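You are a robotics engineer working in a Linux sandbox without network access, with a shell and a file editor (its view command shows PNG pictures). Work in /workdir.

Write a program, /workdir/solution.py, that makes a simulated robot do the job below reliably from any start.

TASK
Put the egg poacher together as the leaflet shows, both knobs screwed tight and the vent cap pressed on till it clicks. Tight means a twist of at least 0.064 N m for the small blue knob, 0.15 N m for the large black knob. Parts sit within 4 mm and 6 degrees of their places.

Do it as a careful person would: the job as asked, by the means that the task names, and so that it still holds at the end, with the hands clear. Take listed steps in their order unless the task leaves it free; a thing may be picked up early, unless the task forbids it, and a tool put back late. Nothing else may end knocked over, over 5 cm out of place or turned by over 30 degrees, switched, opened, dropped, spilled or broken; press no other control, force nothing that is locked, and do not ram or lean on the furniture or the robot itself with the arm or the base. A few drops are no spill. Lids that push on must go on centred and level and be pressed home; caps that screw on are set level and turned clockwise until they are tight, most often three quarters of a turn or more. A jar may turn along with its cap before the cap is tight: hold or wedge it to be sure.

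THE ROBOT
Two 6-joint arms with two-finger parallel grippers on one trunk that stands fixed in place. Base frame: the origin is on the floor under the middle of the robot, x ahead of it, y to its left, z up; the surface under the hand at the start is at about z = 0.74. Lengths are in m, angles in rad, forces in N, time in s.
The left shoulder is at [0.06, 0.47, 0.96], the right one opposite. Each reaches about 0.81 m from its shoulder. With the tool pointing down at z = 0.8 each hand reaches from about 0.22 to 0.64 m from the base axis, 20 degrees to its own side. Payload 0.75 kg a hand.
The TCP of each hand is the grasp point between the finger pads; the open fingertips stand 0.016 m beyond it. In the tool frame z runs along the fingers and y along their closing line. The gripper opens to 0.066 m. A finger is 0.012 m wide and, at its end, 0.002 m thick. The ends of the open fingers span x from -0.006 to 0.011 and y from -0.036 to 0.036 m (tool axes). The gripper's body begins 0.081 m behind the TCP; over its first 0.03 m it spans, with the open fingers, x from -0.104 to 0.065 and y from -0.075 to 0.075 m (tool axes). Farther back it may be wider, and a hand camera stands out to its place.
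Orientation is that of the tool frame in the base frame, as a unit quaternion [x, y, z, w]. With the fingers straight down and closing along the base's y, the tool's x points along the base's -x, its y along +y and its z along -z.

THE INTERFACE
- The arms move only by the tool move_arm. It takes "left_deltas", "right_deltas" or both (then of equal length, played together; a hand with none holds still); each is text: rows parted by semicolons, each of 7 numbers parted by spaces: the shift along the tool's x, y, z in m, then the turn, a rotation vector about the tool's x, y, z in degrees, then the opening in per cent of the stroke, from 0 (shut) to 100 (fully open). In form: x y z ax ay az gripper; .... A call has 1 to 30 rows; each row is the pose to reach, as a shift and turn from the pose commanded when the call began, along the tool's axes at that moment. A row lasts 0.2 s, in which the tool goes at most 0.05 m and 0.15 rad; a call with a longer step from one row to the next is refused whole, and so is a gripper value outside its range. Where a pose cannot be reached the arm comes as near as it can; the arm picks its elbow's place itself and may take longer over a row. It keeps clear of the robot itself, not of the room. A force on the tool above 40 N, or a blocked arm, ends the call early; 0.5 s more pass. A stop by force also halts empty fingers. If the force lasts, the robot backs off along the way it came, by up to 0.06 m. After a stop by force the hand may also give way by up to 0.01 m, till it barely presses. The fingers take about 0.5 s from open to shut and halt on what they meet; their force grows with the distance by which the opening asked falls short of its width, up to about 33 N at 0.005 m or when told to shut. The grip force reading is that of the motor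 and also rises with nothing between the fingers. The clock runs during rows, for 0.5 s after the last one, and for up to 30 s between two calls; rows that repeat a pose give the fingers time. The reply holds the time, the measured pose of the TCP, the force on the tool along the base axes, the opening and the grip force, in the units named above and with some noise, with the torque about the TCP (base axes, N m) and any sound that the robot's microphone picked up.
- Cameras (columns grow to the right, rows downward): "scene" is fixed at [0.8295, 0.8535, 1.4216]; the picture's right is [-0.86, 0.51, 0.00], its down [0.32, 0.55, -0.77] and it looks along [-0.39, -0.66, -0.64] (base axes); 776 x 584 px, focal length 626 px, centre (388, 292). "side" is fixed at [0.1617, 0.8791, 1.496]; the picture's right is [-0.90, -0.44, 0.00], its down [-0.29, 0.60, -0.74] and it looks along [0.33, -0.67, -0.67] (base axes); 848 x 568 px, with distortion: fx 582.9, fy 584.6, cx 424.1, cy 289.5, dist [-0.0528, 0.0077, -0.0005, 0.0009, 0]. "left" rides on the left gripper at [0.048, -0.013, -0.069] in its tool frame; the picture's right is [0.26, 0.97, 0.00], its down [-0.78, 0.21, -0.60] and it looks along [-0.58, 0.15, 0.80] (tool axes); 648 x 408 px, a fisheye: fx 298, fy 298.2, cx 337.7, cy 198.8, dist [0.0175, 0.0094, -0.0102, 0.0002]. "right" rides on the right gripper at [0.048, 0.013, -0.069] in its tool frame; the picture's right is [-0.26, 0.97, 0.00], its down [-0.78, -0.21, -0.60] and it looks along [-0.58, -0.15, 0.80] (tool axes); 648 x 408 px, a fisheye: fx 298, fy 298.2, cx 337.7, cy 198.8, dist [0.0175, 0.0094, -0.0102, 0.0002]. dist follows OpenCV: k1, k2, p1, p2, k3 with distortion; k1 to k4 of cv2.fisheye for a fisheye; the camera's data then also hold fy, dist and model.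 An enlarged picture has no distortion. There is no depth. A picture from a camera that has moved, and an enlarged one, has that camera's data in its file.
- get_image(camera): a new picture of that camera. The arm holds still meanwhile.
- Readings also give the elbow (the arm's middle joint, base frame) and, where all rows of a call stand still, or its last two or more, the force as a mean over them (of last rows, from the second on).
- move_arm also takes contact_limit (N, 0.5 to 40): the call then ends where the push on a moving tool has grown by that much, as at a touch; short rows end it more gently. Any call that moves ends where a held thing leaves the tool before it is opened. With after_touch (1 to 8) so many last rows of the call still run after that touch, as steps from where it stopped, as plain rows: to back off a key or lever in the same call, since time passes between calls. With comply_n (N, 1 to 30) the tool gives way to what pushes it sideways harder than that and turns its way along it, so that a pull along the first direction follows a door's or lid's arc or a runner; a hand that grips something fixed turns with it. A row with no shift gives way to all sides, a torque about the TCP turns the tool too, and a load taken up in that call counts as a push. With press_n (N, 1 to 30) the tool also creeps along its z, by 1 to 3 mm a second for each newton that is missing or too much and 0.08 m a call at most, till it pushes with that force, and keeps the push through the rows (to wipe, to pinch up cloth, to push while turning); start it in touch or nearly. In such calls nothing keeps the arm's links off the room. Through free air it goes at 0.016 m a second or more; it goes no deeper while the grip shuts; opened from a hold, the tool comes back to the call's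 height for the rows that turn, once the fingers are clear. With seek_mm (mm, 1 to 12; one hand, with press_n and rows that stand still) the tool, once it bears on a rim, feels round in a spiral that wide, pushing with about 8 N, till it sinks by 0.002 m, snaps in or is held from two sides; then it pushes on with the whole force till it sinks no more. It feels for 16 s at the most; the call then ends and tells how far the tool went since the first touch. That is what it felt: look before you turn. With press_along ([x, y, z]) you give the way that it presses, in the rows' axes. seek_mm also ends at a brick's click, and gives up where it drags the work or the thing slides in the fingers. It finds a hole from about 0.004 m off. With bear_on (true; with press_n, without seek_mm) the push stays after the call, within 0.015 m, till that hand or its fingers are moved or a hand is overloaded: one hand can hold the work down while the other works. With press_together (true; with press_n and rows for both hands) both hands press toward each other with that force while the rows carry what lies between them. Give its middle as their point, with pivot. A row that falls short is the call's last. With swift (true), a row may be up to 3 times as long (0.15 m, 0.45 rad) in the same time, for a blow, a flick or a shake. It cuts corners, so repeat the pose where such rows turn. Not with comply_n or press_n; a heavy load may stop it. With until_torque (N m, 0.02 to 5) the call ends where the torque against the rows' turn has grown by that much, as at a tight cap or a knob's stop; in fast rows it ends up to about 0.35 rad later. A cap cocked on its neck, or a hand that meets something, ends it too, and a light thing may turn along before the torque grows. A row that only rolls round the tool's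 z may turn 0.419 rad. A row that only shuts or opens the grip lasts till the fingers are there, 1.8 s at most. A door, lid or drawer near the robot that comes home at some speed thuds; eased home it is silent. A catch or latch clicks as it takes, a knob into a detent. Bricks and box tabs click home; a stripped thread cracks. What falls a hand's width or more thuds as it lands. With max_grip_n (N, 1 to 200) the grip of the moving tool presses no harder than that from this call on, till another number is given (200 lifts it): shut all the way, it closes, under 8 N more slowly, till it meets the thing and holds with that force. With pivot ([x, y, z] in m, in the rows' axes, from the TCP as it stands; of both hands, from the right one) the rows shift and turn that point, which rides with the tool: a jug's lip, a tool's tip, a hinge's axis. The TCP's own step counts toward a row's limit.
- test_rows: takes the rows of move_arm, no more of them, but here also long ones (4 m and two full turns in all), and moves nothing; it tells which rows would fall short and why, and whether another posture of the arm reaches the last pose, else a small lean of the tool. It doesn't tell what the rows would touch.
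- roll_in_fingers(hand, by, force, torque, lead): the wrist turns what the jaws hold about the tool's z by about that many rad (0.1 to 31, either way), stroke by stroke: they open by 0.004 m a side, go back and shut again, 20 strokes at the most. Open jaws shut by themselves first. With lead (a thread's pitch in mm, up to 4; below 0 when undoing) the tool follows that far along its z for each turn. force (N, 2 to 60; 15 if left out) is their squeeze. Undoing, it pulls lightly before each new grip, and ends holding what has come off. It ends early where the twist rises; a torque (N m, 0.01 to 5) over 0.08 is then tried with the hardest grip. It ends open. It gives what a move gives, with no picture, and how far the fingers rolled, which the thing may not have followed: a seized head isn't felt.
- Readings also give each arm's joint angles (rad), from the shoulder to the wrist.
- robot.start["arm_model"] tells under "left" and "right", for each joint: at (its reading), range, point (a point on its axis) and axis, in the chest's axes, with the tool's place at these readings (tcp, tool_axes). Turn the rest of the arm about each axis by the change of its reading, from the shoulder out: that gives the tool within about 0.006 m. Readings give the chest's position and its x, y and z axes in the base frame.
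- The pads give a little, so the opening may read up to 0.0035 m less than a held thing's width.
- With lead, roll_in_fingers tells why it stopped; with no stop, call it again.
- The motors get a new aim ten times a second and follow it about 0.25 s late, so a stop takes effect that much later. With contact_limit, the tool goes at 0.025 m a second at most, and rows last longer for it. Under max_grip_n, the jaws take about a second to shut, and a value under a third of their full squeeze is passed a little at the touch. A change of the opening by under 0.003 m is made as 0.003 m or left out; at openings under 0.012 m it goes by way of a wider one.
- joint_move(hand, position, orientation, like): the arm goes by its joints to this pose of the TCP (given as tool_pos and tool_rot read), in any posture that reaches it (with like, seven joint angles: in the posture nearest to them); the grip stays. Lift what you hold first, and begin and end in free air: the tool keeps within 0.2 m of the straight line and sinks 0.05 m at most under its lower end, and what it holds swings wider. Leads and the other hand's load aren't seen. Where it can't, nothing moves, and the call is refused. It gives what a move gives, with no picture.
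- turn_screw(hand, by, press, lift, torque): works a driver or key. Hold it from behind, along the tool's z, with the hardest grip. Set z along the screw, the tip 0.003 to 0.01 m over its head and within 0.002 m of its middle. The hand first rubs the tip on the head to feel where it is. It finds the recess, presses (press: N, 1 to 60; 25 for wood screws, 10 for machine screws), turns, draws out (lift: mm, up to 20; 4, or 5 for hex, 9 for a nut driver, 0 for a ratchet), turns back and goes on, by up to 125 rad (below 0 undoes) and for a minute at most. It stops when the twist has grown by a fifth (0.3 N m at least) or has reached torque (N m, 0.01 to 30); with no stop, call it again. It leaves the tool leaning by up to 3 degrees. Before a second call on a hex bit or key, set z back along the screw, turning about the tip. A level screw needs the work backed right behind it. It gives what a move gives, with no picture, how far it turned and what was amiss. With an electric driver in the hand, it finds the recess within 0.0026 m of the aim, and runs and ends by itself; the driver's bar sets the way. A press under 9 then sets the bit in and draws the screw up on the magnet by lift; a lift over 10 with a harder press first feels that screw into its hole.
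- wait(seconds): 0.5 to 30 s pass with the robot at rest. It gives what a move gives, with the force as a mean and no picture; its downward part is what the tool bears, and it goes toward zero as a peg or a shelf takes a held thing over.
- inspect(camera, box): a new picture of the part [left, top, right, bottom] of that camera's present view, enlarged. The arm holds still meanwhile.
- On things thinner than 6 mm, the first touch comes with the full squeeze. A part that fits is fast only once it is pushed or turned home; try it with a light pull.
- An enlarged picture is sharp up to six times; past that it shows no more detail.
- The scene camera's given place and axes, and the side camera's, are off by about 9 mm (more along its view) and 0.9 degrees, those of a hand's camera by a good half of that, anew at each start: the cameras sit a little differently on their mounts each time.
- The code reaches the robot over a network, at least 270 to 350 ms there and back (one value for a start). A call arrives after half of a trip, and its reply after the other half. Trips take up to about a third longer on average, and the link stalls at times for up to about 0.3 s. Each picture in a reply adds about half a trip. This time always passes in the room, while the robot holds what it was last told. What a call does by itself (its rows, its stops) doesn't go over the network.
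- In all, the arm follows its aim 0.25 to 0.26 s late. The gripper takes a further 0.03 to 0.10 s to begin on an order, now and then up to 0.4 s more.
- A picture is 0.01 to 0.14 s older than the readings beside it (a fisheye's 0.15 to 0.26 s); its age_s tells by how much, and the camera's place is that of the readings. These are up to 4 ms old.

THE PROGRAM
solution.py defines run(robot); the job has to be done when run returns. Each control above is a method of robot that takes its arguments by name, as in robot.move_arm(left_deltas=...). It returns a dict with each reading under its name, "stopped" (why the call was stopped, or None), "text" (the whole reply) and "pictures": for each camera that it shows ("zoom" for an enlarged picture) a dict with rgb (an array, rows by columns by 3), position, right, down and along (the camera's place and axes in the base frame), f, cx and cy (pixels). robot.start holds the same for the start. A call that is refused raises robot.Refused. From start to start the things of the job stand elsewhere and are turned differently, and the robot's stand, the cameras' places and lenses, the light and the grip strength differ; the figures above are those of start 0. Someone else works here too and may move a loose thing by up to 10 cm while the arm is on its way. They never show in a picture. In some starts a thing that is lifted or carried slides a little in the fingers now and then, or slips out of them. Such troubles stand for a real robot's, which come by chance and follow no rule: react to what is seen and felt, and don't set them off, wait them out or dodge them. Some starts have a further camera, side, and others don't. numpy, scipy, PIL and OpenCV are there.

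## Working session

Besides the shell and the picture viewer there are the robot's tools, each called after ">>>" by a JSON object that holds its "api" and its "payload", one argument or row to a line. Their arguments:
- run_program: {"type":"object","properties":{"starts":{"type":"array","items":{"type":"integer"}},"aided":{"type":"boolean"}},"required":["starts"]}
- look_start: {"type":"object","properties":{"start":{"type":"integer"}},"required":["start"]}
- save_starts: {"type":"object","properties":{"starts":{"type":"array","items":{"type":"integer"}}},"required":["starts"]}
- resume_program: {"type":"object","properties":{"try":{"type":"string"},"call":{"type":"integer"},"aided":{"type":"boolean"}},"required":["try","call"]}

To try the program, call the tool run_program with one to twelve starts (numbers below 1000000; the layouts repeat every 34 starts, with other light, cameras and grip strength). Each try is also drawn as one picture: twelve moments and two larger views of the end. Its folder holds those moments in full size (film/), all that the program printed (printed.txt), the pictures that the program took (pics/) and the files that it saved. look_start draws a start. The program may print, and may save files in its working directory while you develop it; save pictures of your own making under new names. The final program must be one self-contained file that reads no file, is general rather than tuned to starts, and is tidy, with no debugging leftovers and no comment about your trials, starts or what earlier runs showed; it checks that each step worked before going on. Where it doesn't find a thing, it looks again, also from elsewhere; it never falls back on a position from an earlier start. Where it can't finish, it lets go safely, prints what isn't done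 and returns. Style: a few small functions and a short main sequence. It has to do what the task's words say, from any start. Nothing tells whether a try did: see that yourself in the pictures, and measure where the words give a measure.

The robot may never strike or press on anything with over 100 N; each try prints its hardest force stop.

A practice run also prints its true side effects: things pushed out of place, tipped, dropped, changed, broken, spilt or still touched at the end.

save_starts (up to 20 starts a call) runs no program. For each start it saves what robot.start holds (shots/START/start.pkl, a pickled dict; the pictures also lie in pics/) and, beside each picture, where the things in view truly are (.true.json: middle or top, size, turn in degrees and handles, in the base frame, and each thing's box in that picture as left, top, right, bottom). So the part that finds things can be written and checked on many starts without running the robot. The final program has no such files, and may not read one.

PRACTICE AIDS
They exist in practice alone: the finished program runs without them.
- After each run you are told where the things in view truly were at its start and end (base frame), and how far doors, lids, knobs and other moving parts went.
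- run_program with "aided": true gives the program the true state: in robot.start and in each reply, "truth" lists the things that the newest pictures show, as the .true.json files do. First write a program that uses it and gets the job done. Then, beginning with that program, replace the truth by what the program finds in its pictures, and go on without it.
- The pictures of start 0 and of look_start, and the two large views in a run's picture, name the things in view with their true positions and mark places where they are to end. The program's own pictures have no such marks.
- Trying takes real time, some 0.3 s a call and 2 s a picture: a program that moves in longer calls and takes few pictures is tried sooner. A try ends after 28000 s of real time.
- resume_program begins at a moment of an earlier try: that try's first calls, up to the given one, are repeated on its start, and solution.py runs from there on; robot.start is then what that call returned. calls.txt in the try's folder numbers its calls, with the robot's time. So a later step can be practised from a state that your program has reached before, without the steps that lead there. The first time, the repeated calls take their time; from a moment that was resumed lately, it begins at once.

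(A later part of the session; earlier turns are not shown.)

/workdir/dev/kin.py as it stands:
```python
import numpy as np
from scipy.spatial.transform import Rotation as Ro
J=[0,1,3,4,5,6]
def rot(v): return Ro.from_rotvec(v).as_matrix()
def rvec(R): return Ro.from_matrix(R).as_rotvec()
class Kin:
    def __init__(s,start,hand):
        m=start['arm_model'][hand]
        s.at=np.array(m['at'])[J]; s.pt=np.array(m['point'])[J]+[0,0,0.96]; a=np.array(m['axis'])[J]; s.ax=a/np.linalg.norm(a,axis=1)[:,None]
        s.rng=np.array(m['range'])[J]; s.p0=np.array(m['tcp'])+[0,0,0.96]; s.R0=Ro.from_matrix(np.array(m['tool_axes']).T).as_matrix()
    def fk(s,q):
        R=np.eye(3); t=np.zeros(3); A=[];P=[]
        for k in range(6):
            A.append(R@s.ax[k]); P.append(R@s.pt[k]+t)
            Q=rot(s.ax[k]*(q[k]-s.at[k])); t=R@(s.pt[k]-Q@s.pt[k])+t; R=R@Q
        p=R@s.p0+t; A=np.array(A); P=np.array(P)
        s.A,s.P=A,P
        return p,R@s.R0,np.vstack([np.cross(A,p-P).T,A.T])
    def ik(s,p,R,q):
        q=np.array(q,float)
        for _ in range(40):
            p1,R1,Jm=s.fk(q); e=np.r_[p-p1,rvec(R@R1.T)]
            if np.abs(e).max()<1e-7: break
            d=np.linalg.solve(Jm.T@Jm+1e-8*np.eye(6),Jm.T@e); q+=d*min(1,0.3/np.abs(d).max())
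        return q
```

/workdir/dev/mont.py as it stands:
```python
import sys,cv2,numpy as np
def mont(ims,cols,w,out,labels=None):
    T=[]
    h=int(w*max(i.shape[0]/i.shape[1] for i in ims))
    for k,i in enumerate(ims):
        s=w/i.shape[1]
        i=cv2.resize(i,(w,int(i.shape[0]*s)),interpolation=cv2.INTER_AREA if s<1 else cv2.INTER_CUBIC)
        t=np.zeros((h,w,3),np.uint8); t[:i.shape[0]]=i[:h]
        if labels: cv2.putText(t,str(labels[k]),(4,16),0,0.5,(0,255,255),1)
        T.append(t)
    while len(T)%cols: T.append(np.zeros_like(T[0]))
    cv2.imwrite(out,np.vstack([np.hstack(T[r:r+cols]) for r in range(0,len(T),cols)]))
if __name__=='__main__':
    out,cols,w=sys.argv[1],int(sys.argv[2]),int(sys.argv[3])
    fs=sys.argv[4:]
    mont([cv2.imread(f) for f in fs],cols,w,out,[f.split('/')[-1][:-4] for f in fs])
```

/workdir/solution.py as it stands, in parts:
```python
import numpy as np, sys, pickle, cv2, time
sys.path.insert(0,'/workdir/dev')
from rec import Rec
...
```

```bash
cd /workdir; for d in $(ls -d runs/*/ | tail -4); do echo $d; cut -c1-200 $d/printed.txt | head -12; done
```

```text
runs/006_start13/
t0 1798474669.6407726
unreachable [ 0.2974123  -0.18531919  0.86      ]
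unreachable [ 0.335 -0.199  0.79 ]
unreachable [0.48125063 0.01256248 0.92      ]
unreachable [ 0.51955285 -0.0195769   0.84      ]
unreachable [ 0.5324086  -0.00425601  0.86      ]
unreachable [ 0.5066971  -0.03489779  0.87      ]
unreachable [ 0.51955285 -0.0195769   0.88      ]
unreachable [ 0.48125063 -0.05171628  0.92      ]
unreachable [ 0.51955285 -0.0195769   0.84      ]
unreachable [ 0.5324086  -0.03489779  0.86      ]
unreachable [ 0.5066971  -0.00425601  0.87      ]
runs/006_start2/
t0 1798474670.7160988
unreachable [ 0.53125063 -0.03743752  0.92      ]
unreachable [ 0.56955285 -0.0695769   0.84      ]
unreachable [ 0.5824086  -0.05425601  0.86      ]
unreachable [ 0.5566971  -0.08489779  0.87      ]
unreachable [ 0.56955285 -0.0695769   0.88      ]
unreachable [ 0.53125063 -0.10171628  0.92      ]
unreachable [ 0.56955285 -0.0695769   0.84      ]
unreachable [ 0.5824086  -0.08489779  0.86      ]
unreachable [ 0.5566971  -0.05425601  0.87      ]
t1 1798475015.8332858
runs/006_start24/
t0 1798474668.984148
unreachable [ 0.46064299 -0.00961062  0.92      ]
unreachable [ 0.49894521 -0.04175     0.84      ]
unreachable [ 0.51180096 -0.02642911  0.86      ]
unreachable [ 0.48608946 -0.05707089  0.87      ]
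unreachable [ 0.49894521 -0.04175     0.88      ]
unreachable [ 0.49894521 -0.04175     0.84      ]
unreachable [ 0.51180096 -0.05707089  0.86      ]
unreachable [ 0.48608946 -0.02642911  0.87      ]
t1 1798475031.8676653
runs/006_start8/
t0 1798474670.3732502
unreachable [0.48125063 0.01256248 0.92      ]
unreachable [ 0.51955285 -0.0195769   0.84      ]
unreachable [ 0.5324086  -0.00425601  0.86      ]
unreachable [ 0.5066971  -0.03489779  0.87      ]
unreachable [ 0.51955285 -0.0195769   0.88      ]
unreachable [ 0.48125063 -0.05171628  0.92      ]
unreachable [ 0.51955285 -0.0195769   0.84      ]
unreachable [ 0.5324086  -0.03489779  0.86      ]
unreachable [ 0.5066971  -0.00425601  0.87      ]
t1 1798475029.25781
```

```bash
cd /workdir
cat > dev/layouts.py <<'E'
import json,glob,numpy as np
SHORT={'poacher pan':'pan','cup carrier':'carrier','yellow poaching cup':'cup','glass poacher lid':'lid','black heat collar':'collar','small blue knob':'blue','large black knob':'black','red vent cap':'cap','egg poacher leaflet':'leaflet'}
def conv(things):
    out=[]
    for t in things:
        n=SHORT.get(t['name'],t['name']); c=np.array(t['centre'][:2]); y=np.radians(t['yaw'])
        if n=='pan': c=c-0.0705*np.array([np.cos(y),np.sin(y)])
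        out.append((n,c,y))
    return out
def layout(i):
    seen={}
    for f in glob.glob(f'/workdir/shots/{i%34}/pics/*.true.json'):
        for t in json.load(open(f))['things']: seen[(t['name'],tuple(t['centre']))]=t
    return conv(seen.values())
E
cat > /tmp/a.py <<'E'
import sys; sys.path.insert(0,'/workdir/dev')
from layouts import *
import cv2
from mont import mont
RAD=dict(pan=.104,carrier=.098,cup=.035,lid=.104,collar=.025,blue=.012,black=.018,cap=.009,leaflet=0.01)
COL=dict(pan=(90,90,90),carrier=(150,150,150),cup=(0,180,230),lid=(80,160,80),collar=(0,0,0),blue=(255,0,0),black=(0,0,0),cap=(0,0,255),leaflet=(255,0,255))
ims=[]
for i in range(34):
    im=np.full((240,450,3),255,np.uint8); s=300
    px=lambda c:(int(225-c[1]*s),int(240-(c[0]-0.08)*s))
    for y in (.47,-.47): cv2.circle(im,px((.06,y)),int(.585*s),(200,200,255),1)
    cv2.line(im,px((.2,.7)),px((.2,-.7)),(200,200,200))
    row=[]
    for n,c,y in layout(i):
        cv2.circle(im,px(c),int(RAD[n]*s),COL[n],-1 if n in('black','blue','cap') else 2)
        L=dict(pan=.245,cup=.035,lid=.06).get(n,0)
        cv2.line(im,px(c),px(c+L*np.array([np.cos(y),np.sin(y)])),COL[n],2)
        dl,dr=np.hypot(*(c-[.06,.47])),np.hypot(*(c-[.06,-.47]))
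        row.append('%s %.2f%s'%(n,min(dl,dr),'L' if dl<dr else 'R') if n!='pan' else 'pan %.2f/%.2f'%(dl,dr))
    print(i,' '.join(r.replace('carrier','car') for r in row))
    ims.append(im)
mont(ims,5,380,'/tmp/a.png',list(range(34)))
E
python3 /tmp/a.py
```

```text
0 pan 0.66/0.65 car 0.50L cup 0.24L cup 0.39L cup 0.54L cup 0.66L lid 0.52R collar 0.25R blue 0.29L black 0.51R cap 0.70R
1 pan 0.61/0.68 car 0.48L cup 0.29L cup 0.42L cup 0.65L cup 0.65L lid 0.57R collar 0.59R blue 0.40L black 0.37R cap 0.53R
2 pan 0.74/0.65 car 0.54L cup 0.32L cup 0.39L cup 0.52L cup 0.71L lid 0.49R collar 0.38R blue 0.53L black 0.48R cap 0.70R
3 pan 0.67/0.64 car 0.54L cup 0.37L cup 0.38L cup 0.52L cup 0.68L lid 0.50R collar 0.25R blue 0.46L black 0.47R cap 0.63R
4 pan 0.71/0.61 car 0.48L cup 0.31L cup 0.46L cup 0.64L cup 0.68L lid 0.53R collar 0.42R blue 0.51L black 0.57R cap 0.58R
5 pan 0.75/0.58 car 0.56L cup 0.36L cup 0.48L cup 0.65L cup 0.71L lid 0.46R collar 0.33R blue 0.36L black 0.46R cap 0.65R
6 pan 0.66/0.62 car 0.42L cup 0.31L cup 0.50L cup 0.58L cup 0.65L lid 0.53R collar 0.31R blue 0.51R black 0.57R cap 0.42R
7 pan 0.76/0.57 car 0.57L cup 0.33L cup 0.43L cup 0.62L cup 0.74L lid 0.53R collar 0.46R blue 0.52L black 0.32R cap 0.31R
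8 pan 0.67/0.64 car 0.47L cup 0.40L cup 0.59L cup 0.63L cup 0.69L lid 0.50R collar 0.58R blue 0.48R black 0.24R cap 0.42R
9 pan 0.68/0.60 car 0.56L cup 0.36L cup 0.55L cup 0.66L cup 0.73L lid 0.54R collar 0.24R blue 0.42L black 0.60R cap 0.53R
10 pan 0.52/0.62 car 0.48L cup 0.26L cup 0.32L cup 0.46L cup 0.69R lid 0.64R collar 0.31R blue 0.64L black 0.33R cap 0.45R leaflet 0.75L
11 pan 0.71/0.60 car 0.56L cup 0.27L cup 0.57L cup 0.69L cup 0.72L lid 0.57R collar 0.33R blue 0.45L black 0.51R cap 0.36R
12 pan 0.68/0.62 car 0.52L cup 0.33L cup 0.50L cup 0.58L cup 0.69L lid 0.56R collar 0.28R blue 0.42R black 0.31R cap 0.62R
13 pan 0.67/0.64 car 0.51L cup 0.39L cup 0.30L cup 0.41L cup 0.70L lid 0.52R collar 0.70R blue 0.39R black 0.37R cap 0.63R
14 pan 0.75/0.58 car 0.42L cup 0.26L cup 0.39L cup 0.52L cup 0.65L lid 0.54R collar 0.31R blue 0.62L black 0.35R cap 0.53R
15 pan 0.67/0.64 car 0.47L cup 0.42L cup 0.64L cup 0.54L cup 0.68L lid 0.47R collar 0.45R blue 0.66L black 0.55R cap 0.47R
16 pan 0.71/0.50 car 0.59L cup 0.31L cup 0.35L cup 0.57L cup 0.74L lid 0.46R collar 0.53R blue 0.43L black 0.42R cap 0.69R
17 pan 0.66/0.68 car 0.54L cup 0.24L cup 0.57L cup 0.69L cup 0.72L lid 0.49R collar 0.38R blue 0.39L black 0.66R cap 0.54R
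18 pan 0.67/0.64 car 0.53L cup 0.28L cup 0.38L cup 0.50L cup 0.68L lid 0.53R collar 0.54R blue 0.45L black 0.38R cap 0.38R
19 pan 0.59/0.70 car 0.28L cup 0.46L cup 0.46L cup 0.59L cup 0.61L lid 0.59R collar 0.33R blue 0.47L black 0.36R cap 0.39R
20 pan 0.61/0.65 car 0.45L cup 0.26L cup 0.51L cup 0.71L cup 0.64L lid 0.55R collar 0.30R blue 0.31L black 0.47R cap 0.46R
21 pan 0.83/0.50 car 0.64L cup 0.43L cup 0.44L cup 0.70L cup 0.73R lid 0.46R collar 0.38R blue 0.44L black 0.68R cap 0.20R
22 pan 0.55/0.66 car 0.48L cup 0.25L cup 0.44L cup 0.72L cup 0.64L lid 0.57R collar 0.36R blue 0.32L black 0.44R cap 0.53R
23 pan 0.83/0.59 car 0.65L cup 0.42L cup 0.50R cup 0.43L cup 0.64L lid 0.60R collar 0.53R blue 0.41R black 0.66R cap 0.32R
24 pan 0.67/0.61 car 0.52L cup 0.30L cup 0.50L cup 0.61L cup 0.70L lid 0.45R collar 0.36R blue 0.42L black 0.45R cap 0.54R
25 pan 0.67/0.64 car 0.46L cup 0.24L cup 0.33L cup 0.64L cup 0.64L lid 0.58R collar 0.39R blue 0.50L black 0.47R cap 0.32R
26 pan 0.75/0.58 car 0.58L cup 0.46L cup 0.46L cup 0.65L cup 0.74L lid 0.40R collar 0.39R blue 0.44R black 0.38R cap 0.64R
27 pan 0.78/0.55 car 0.57L cup 0.51L cup 0.39L cup 0.57L cup 0.73L lid 0.44R collar 0.38R blue 0.39R black 0.70R cap 0.63R
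28 pan 0.67/0.64 car 0.44L cup 0.29L cup 0.56L cup 0.59L cup 0.64L lid 0.44R collar 0.43R blue 0.49R black 0.55R cap 0.58R
29 pan 0.75/0.58 car 0.45L cup 0.45L cup 0.62L cup 0.66L cup 0.71L lid 0.48R collar 0.52R blue 0.42R black 0.25R cap 0.40R
30 pan 0.75/0.58 car 0.50L cup 0.36L cup 0.54L cup 0.65L cup 0.74L lid 0.49R collar 0.38R blue 0.47R black 0.60R cap 0.66R
31 pan 0.74/0.65 car 0.56L cup 0.69L cup 0.36L cup 0.49L cup 0.74L lid 0.59R collar 0.43R blue 0.45L black 0.61R cap 0.30R
32 pan 0.60/0.72 car 0.48L cup 0.45L cup 0.64L cup 0.58L cup 0.64L lid 0.51R collar 0.61R blue 0.39L black 0.36R cap 0.43R
33 pan 0.68/0.59 car 0.53L cup 0.27L cup 0.39L cup 0.51L cup 0.68L lid 0.53R collar 0.54R blue 0.38L black 0.30R cap 0.47R
```

View /tmp/a.png

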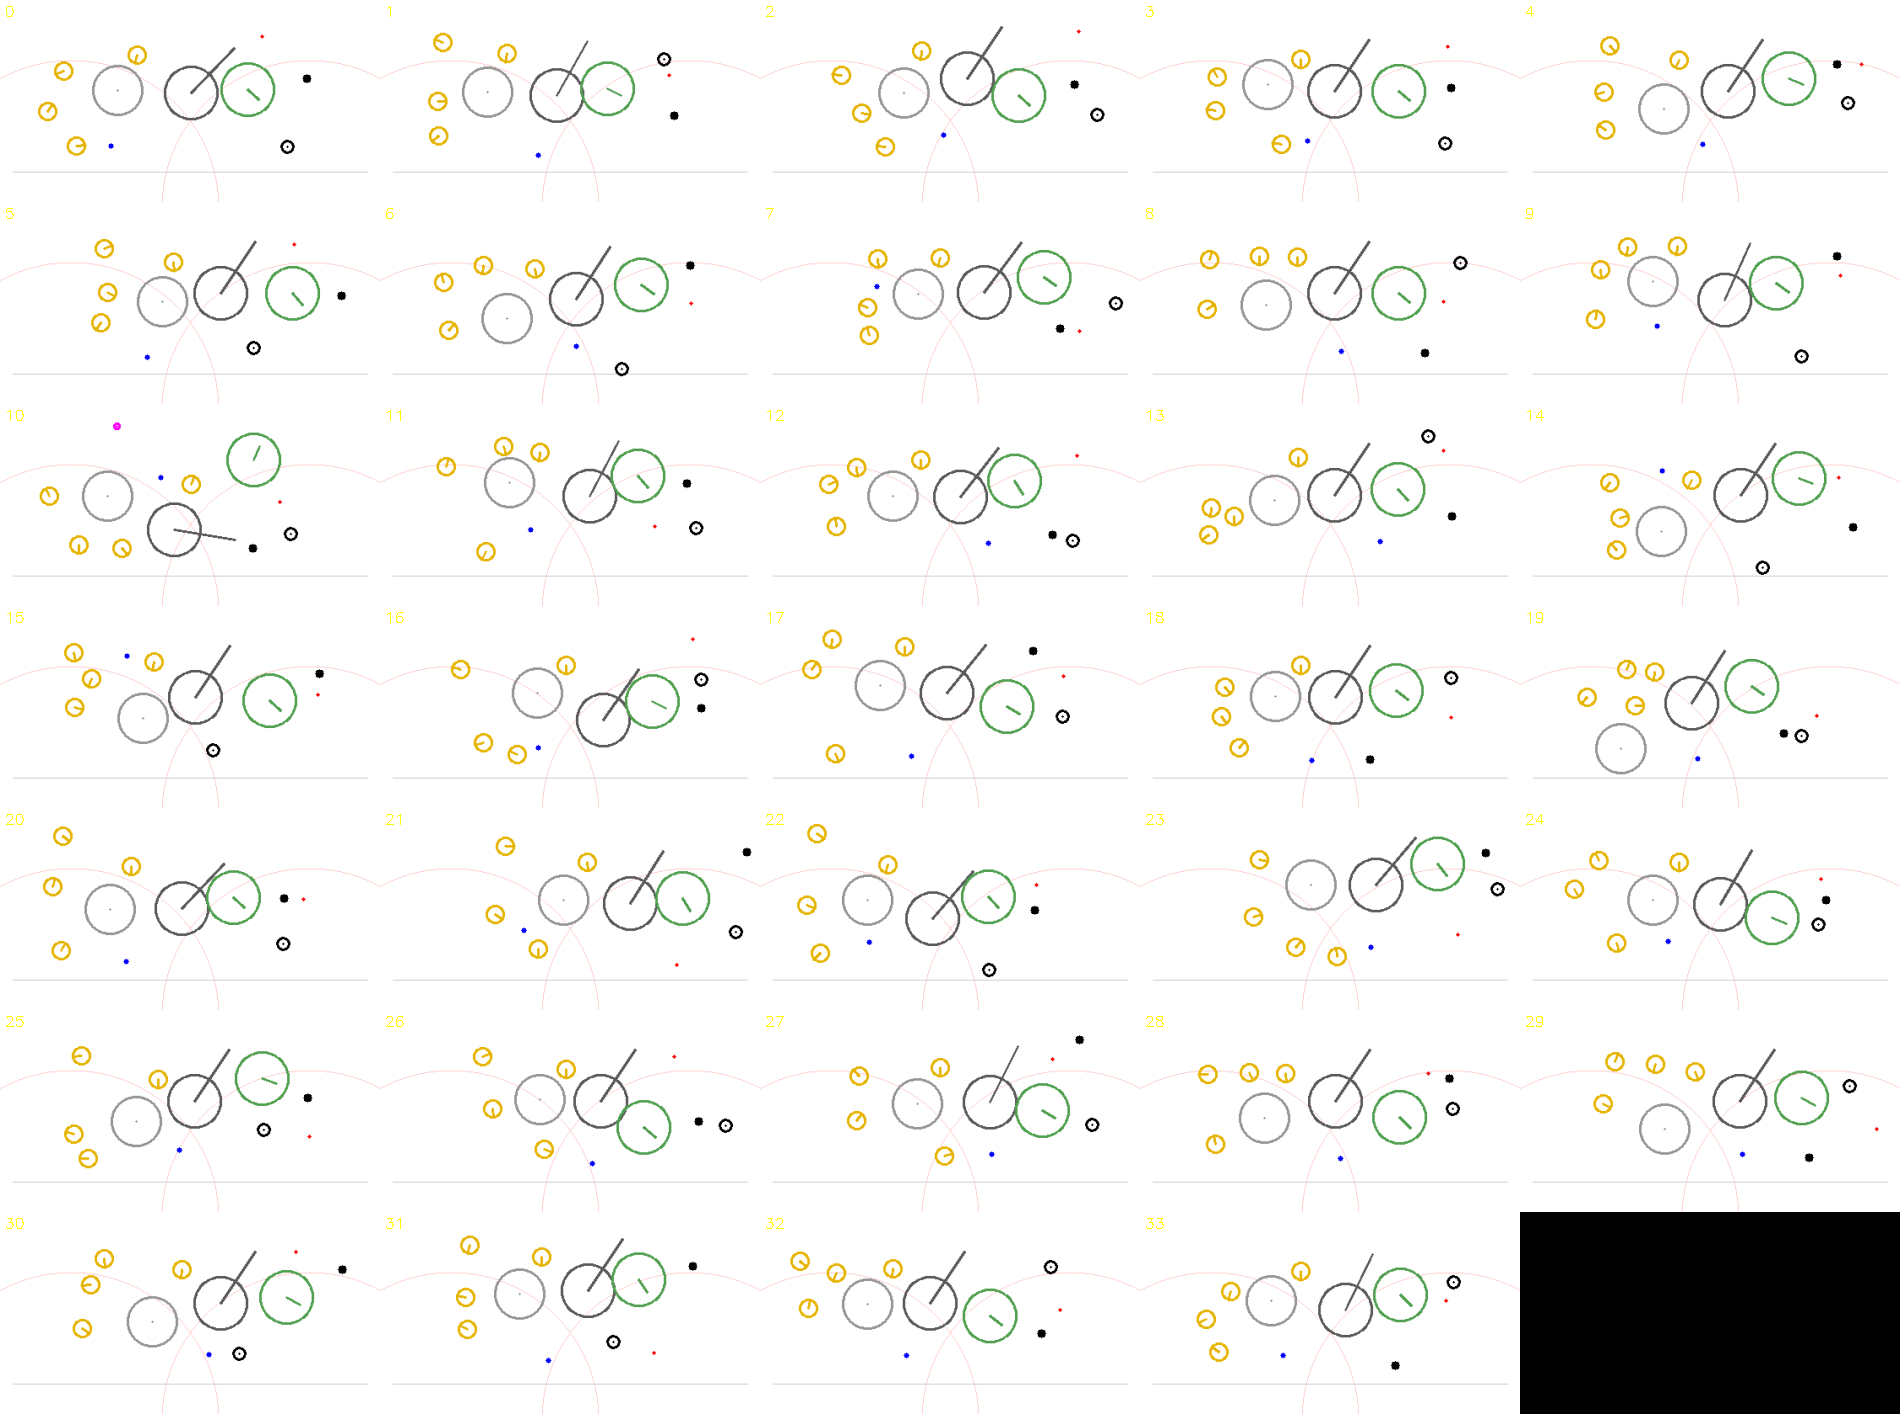

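```bash
cd /workdir
cat > /tmp/a.py <<'E'
import pickle,numpy as np
np.set_printoptions(precision=1,suppress=True,linewidth=200)
for s in (24,):
    L=pickle.load(open(f'runs/006_start{s}/log.pkl','rb'))
    N=[(k,L[i-1][2]) for i,(a,k,r) in enumerate(L) if a=='note' and k['hand']=='left']
    N=N[-35:-1]; q0=N[1][0]['qc']
    print(np.round(q0,2),N[1][1]['left_tool_pos'])
    for k,r in N: print(r['n'],'cmd',((k['qc']-q0)*1000)[1:3],'read',(k['qr']-q0)*1000,'lag',(k['qc']-k['qr'])*1000,r['left_force'])
E
python3 /tmp/a.py; cd runs/006_start13; ls z*; python3 - <<'E'
import sys; sys.path.insert(0,'/workdir/dev')
from mont import *
import glob
I=[];Lb=[]
for n in ('blue','black','cap','collar','cup'):
    for s,c in ((13,'scene'),(2,'scene'),(24,'side')):
        f=glob.glob(f'/workdir/runs/006_start{s}/z*_{c}_{n}.png')[0]; im=cv2.imread(f); h,w=im.shape[:2]
        I.append(im[h//2-170:h//2+170,w//2-200:w//2+200]); Lb.append(f'{s} {c} {n}')
mont(I,5,380,'/tmp/a.png',Lb)
E
```

```text
[0.8 0.5 1.8 0.  0.8 0.5] [0.3497, 0.1722, 0.7847]
31 cmd [-234.7  107. ] read [  42.5 -233.4  125.2  -20.7  119.3   51.8] lag [  3.4  -1.3 -18.2  20.7   8.4  -5.7] [-4.4, 5.9, 0.2]
33 cmd [0. 0.] read [ -1.5   5.6  13.6 -23.   -1.7  11.2] lag [  1.5  -5.6 -13.6  23.    1.7 -11.2] [-6.1, 5.6, 2.2]
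35 cmd [6. 4.] read [ -2.5  12.6  11.9 -22.5   0.3  16.1] lag [  4.   -6.6  -7.9  26.5   3.7 -12.1] [-3.5, 4.1, 1.9]
36 cmd [12.  8.] read [ -0.1  16.4  12.4 -19.6   2.   24.8] lag [  3.1  -4.4  -4.4  27.6   6.  -16.8] [-1.2, 1.9, 1.5]
37 cmd [18. 12.] read [ -0.5  23.7  12.8 -15.6   4.7  29.6] lag [  5.   -5.7  -0.8  27.6   7.3 -17.6] [-0.5, 0.8, 1.6]
38 cmd [24. 16.] read [-1.7 27.1 19.  -6.5  7.5 22.2] lag [ 7.7 -3.1 -3.  22.5  8.5 -6.2] [1.9, -0.1, 2.6]
39 cmd [30. 20.] read [-1.  38.  19.1 -2.8 19.8 28.3] lag [ 8.5 -8.   0.9 22.8  0.2 -8.3] [-0.6, 1.1, 2.1]
40 cmd [36. 24.] read [ 1.9 41.7 21.8 -3.  19.  41.5] lag [  7.1  -5.7   2.2  27.    5.  -17.5] [0.8, -0.5, 2.7]
41 cmd [42. 28.] read [ 4.5 45.9 26.6  1.2 20.3 41.2] lag [  6.   -3.9   1.4  26.8   7.7 -13.2] [1.5, -0.6, 1.9]
42 cmd [48. 32.] read [ 4.  53.5 30.1  6.  26.8 41.4] lag [ 8.  -5.5  1.9 26.   5.2 -9.4] [0.9, 1.0, 2.2]
44 cmd [42. 28.] read [ 5.5 54.5 30.3  5.5 28.5 40.8] lag [  5.  -12.5  -2.3  22.5  -0.5 -12.8] [-1.8, 1.6, 1.1]
45 cmd [36. 24.] read [ 5.1 54.2 31.1  3.6 26.3 37.9] lag [  3.9 -18.2  -7.1  20.4  -2.3 -13.9] [-0.7, 0.3, -0.4]
46 cmd [30. 20.] read [ 4.3 54.4 30.  -6.1 24.8 35.9] lag [  3.2 -24.4 -10.   26.1  -4.8 -15.9] [-2.5, 2.6, 0.1]
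47 cmd [24. 16.] read [ 3.8 55.2 28.2 -4.9 14.6 24.4] lag [  2.2 -31.2 -12.2  20.9   1.4  -8.4] [-1.6, 1.2, -1.6]
48 cmd [18. 12.] read [ 3.5 55.6 23.6 -9.9 14.1 25.5] lag [  1.  -37.6 -11.6  21.9  -2.1 -13.5] [-1.2, 1.5, -2.9]
49 cmd [12.  8.] read [  2.6  54.4  20.6 -13.6   5.1  21.4] lag [  0.4 -42.4 -12.6  21.6   2.9 -13.4] [-0.1, -0.6, -4.7]
50 cmd [6. 4.] read [  0.1  48.8  14.6 -15.5   5.   20.1] lag [  1.4 -42.8 -10.6  19.5  -1.  -16.1] [-0.9, -0.3, -4.4]
51 cmd [0. 0.] read [ -2.2  43.9  10.4 -19.2   0.9  12.1] lag [  2.2 -43.9 -10.4  19.2  -0.9 -12.1] [-1.1, 0.3, -5.0]
52 cmd [-6. -4.] read [ -3.2  38.3   6.3 -24.6  -1.5  10.9] lag [  1.7 -44.3 -10.3  20.6  -2.5 -14.9] [0.3, -0.6, -3.7]
53 cmd [-12.  -8.] read [ -4.   30.8   6.2 -28.   -7.2   2.5] lag [  1.  -42.8 -14.2  20.   -0.8 -10.5] [-0.8, -1.0, -4.0]
54 cmd [-18. -12.] read [ -5.4  25.8  -0.1 -31.   -9.2   0.8] lag [  0.9 -43.8 -11.9  19.   -2.8 -12.8] [0.2, -0.5, -3.9]
55 cmd [-24. -16.] read [ -5.6  19.   -5.1 -42.7 -15.9  -1.4] lag [ -0.4 -43.  -10.9  26.7  -0.1 -14.6] [1.5, -2.1, -4.3]
56 cmd [-30. -20.] read [ -6.1  16.1 -12.1 -46.2 -16.4  -1.9] lag [ -1.4 -46.1  -7.9  26.2  -3.6 -18.1] [0.0, -0.1, -4.7]
57 cmd [-36. -24.] read [ -8.7   8.2 -12.1 -46.9 -23.1  -6.1] lag [ -0.3 -44.2 -11.9  22.9  -0.9 -17.9] [1.4, -1.8, -3.6]
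58 cmd [-42. -28.] read [-11.1   3.1 -17.3 -45.6 -25.8 -15.8] lag [  0.6 -45.1 -10.7  17.6  -2.2 -12.2] [-0.8, 0.9, -4.1]
59 cmd [-48. -32.] read [-13.4  -1.5 -21.  -48.7 -28.1 -18. ] lag [  1.4 -46.5 -11.   16.7  -3.9 -14. ] [-0.1, -0.8, -2.9]
61 cmd [-36. -24.] read [-11.8  -4.1 -21.9 -51.7 -30.3  -6.2] lag [  2.8 -31.9  -2.1  27.7   6.3 -17.8] [3.2, -1.8, -1.0]
62 cmd [-24. -16.] read [-11.3  -4.5 -19.2 -42.7 -20.1  -6. ] lag [  5.3 -19.5   3.2  26.7   4.1 -10. ] [2.8, -2.2, -0.3]
63 cmd [-12.  -8.] read [ -6.8  -4.5  -9.7 -36.9 -12.9   4.9] lag [  3.8  -7.5   1.7  28.9   4.9 -12.9] [2.7, -1.3, 2.4]
64 cmd [0. 0.] read [ -4.6   5.7  -1.3 -28.8  -6.2  14.2] lag [  4.6  -5.7   1.3  28.8   6.2 -14.2] [0.6, -1.9, 1.6]
65 cmd [12.  8.] read [ -1.6  16.6   9.6 -20.7   0.2  22.1] lag [  4.6  -4.6  -1.6  28.7   7.8 -14.1] [1.5, 0.4, 2.3]
66 cmd [24. 16.] read [  1.4  28.7  15.4 -16.   10.   29.8] lag [  4.6  -4.7   0.6  32.    6.  -13.8] [2.3, -0.4, 2.0]
67 cmd [36. 24.] read [ 2.3 40.  23.5 -1.2 17.7 34.7] lag [  6.7  -4.    0.5  25.2   6.3 -10.7] [0.8, 0.0, 1.2]
68 cmd [48. 32.] read [ 5.6 53.  31.3  5.7 28.8 43.1] lag [  6.4  -5.    0.7  26.3   3.2 -11.1] [0.4, 0.3, 0.7]
z003_scene_pan.png
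z004_scene_carrier.png
z005_scene_cup.png
z006_scene_lid.png
z007_scene_collar.png
z008_scene_blue.png
z009_scene_black.png
z010_scene_cap.png
z011_side_pan.png
z012_side_carrier.png
z013_side_cup.png
z014_side_lid.png
z015_side_collar.png
z016_side_blue.png
z017_side_black.png
z018_side_cap.png
```

View /tmp/a.png

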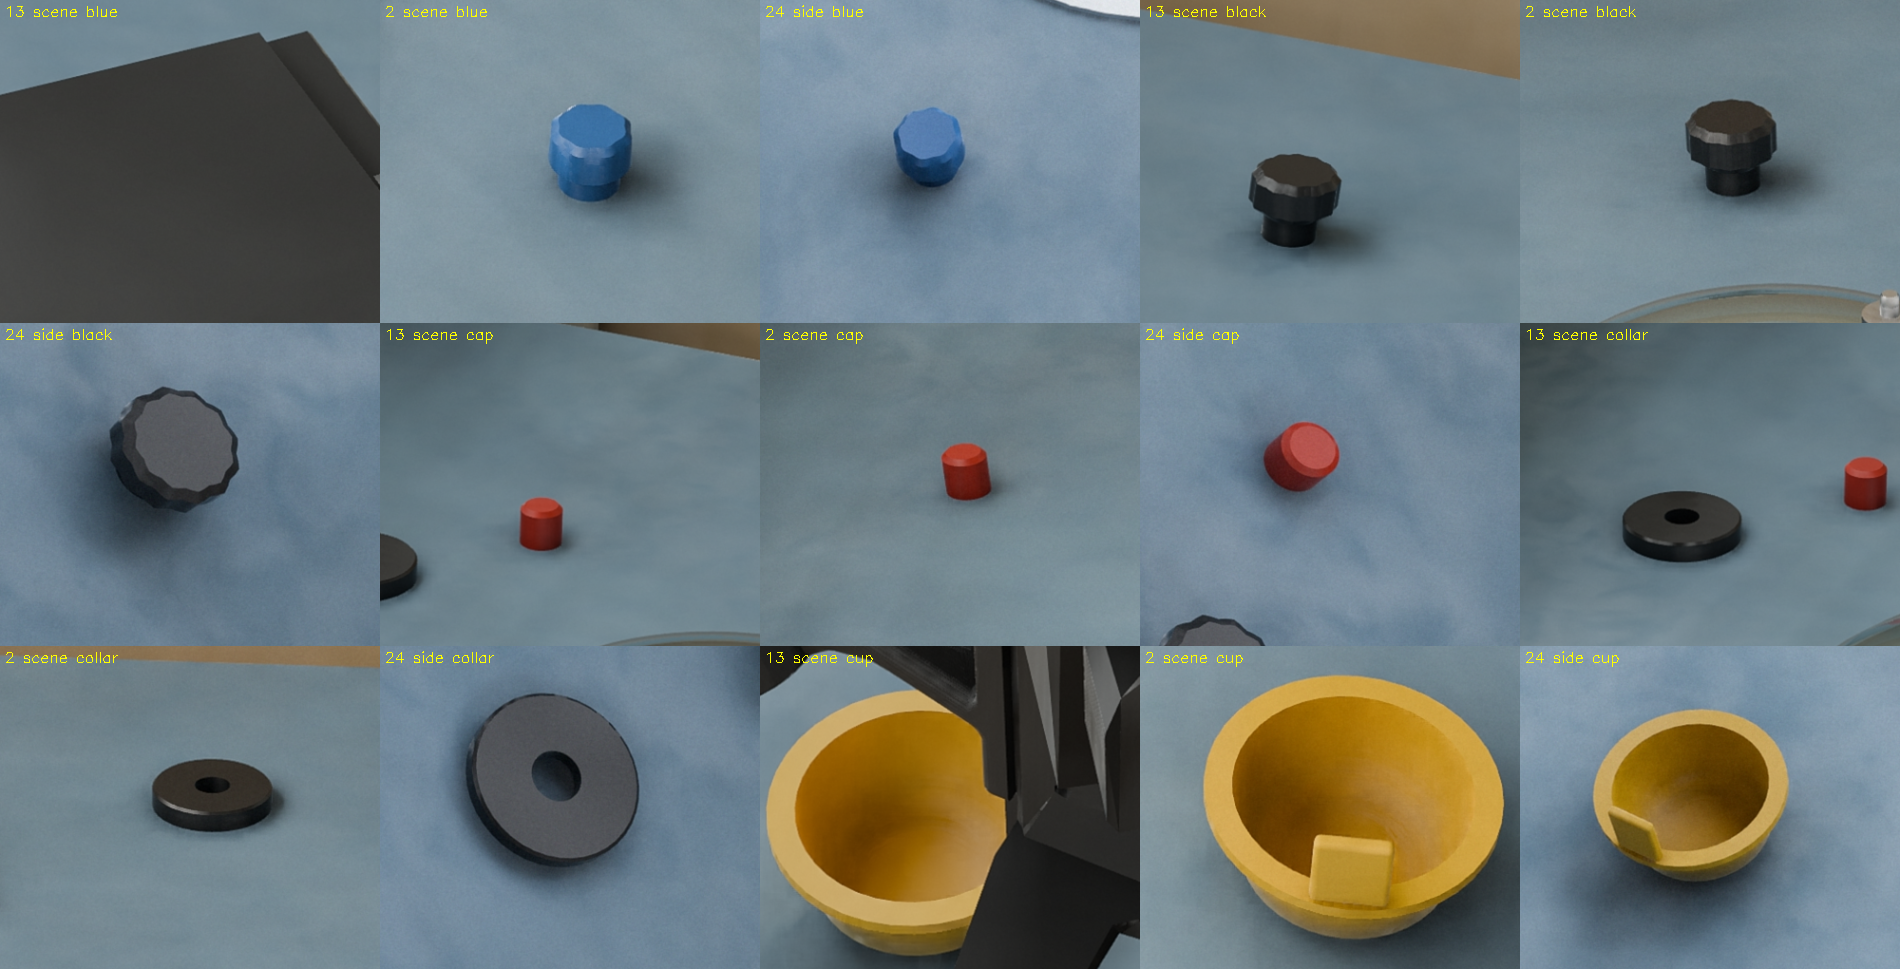

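```bash
cd /workdir
python3 dev/mont.py /tmp/a.png 3 640 runs/006_start2/z*scene_pan.png runs/006_start2/z*scene_lid.png runs/006_start13/z*scene_lid.png runs/006_start24/z*side_pan.png runs/006_start24/z*side_lid.png runs/006_start2/z*scene_carrier.png; ls runs/006_start2/i*
```

```text
runs/006_start2/i020.png
runs/006_start2/i022.png
runs/006_start2/i024.png
runs/006_start2/i026.png
runs/006_start2/i028.png
runs/006_start2/i030.png
runs/006_start2/i032.png
runs/006_start2/i034.png
runs/006_start2/i043.png
runs/006_start2/i060.png
runs/006_start2/i069.png
runs/006_start2/i072.png
runs/006_start2/i074.png
runs/006_start2/i076.png
runs/006_start2/i078.png
runs/006_start2/i080.png
runs/006_start2/i082.png
```

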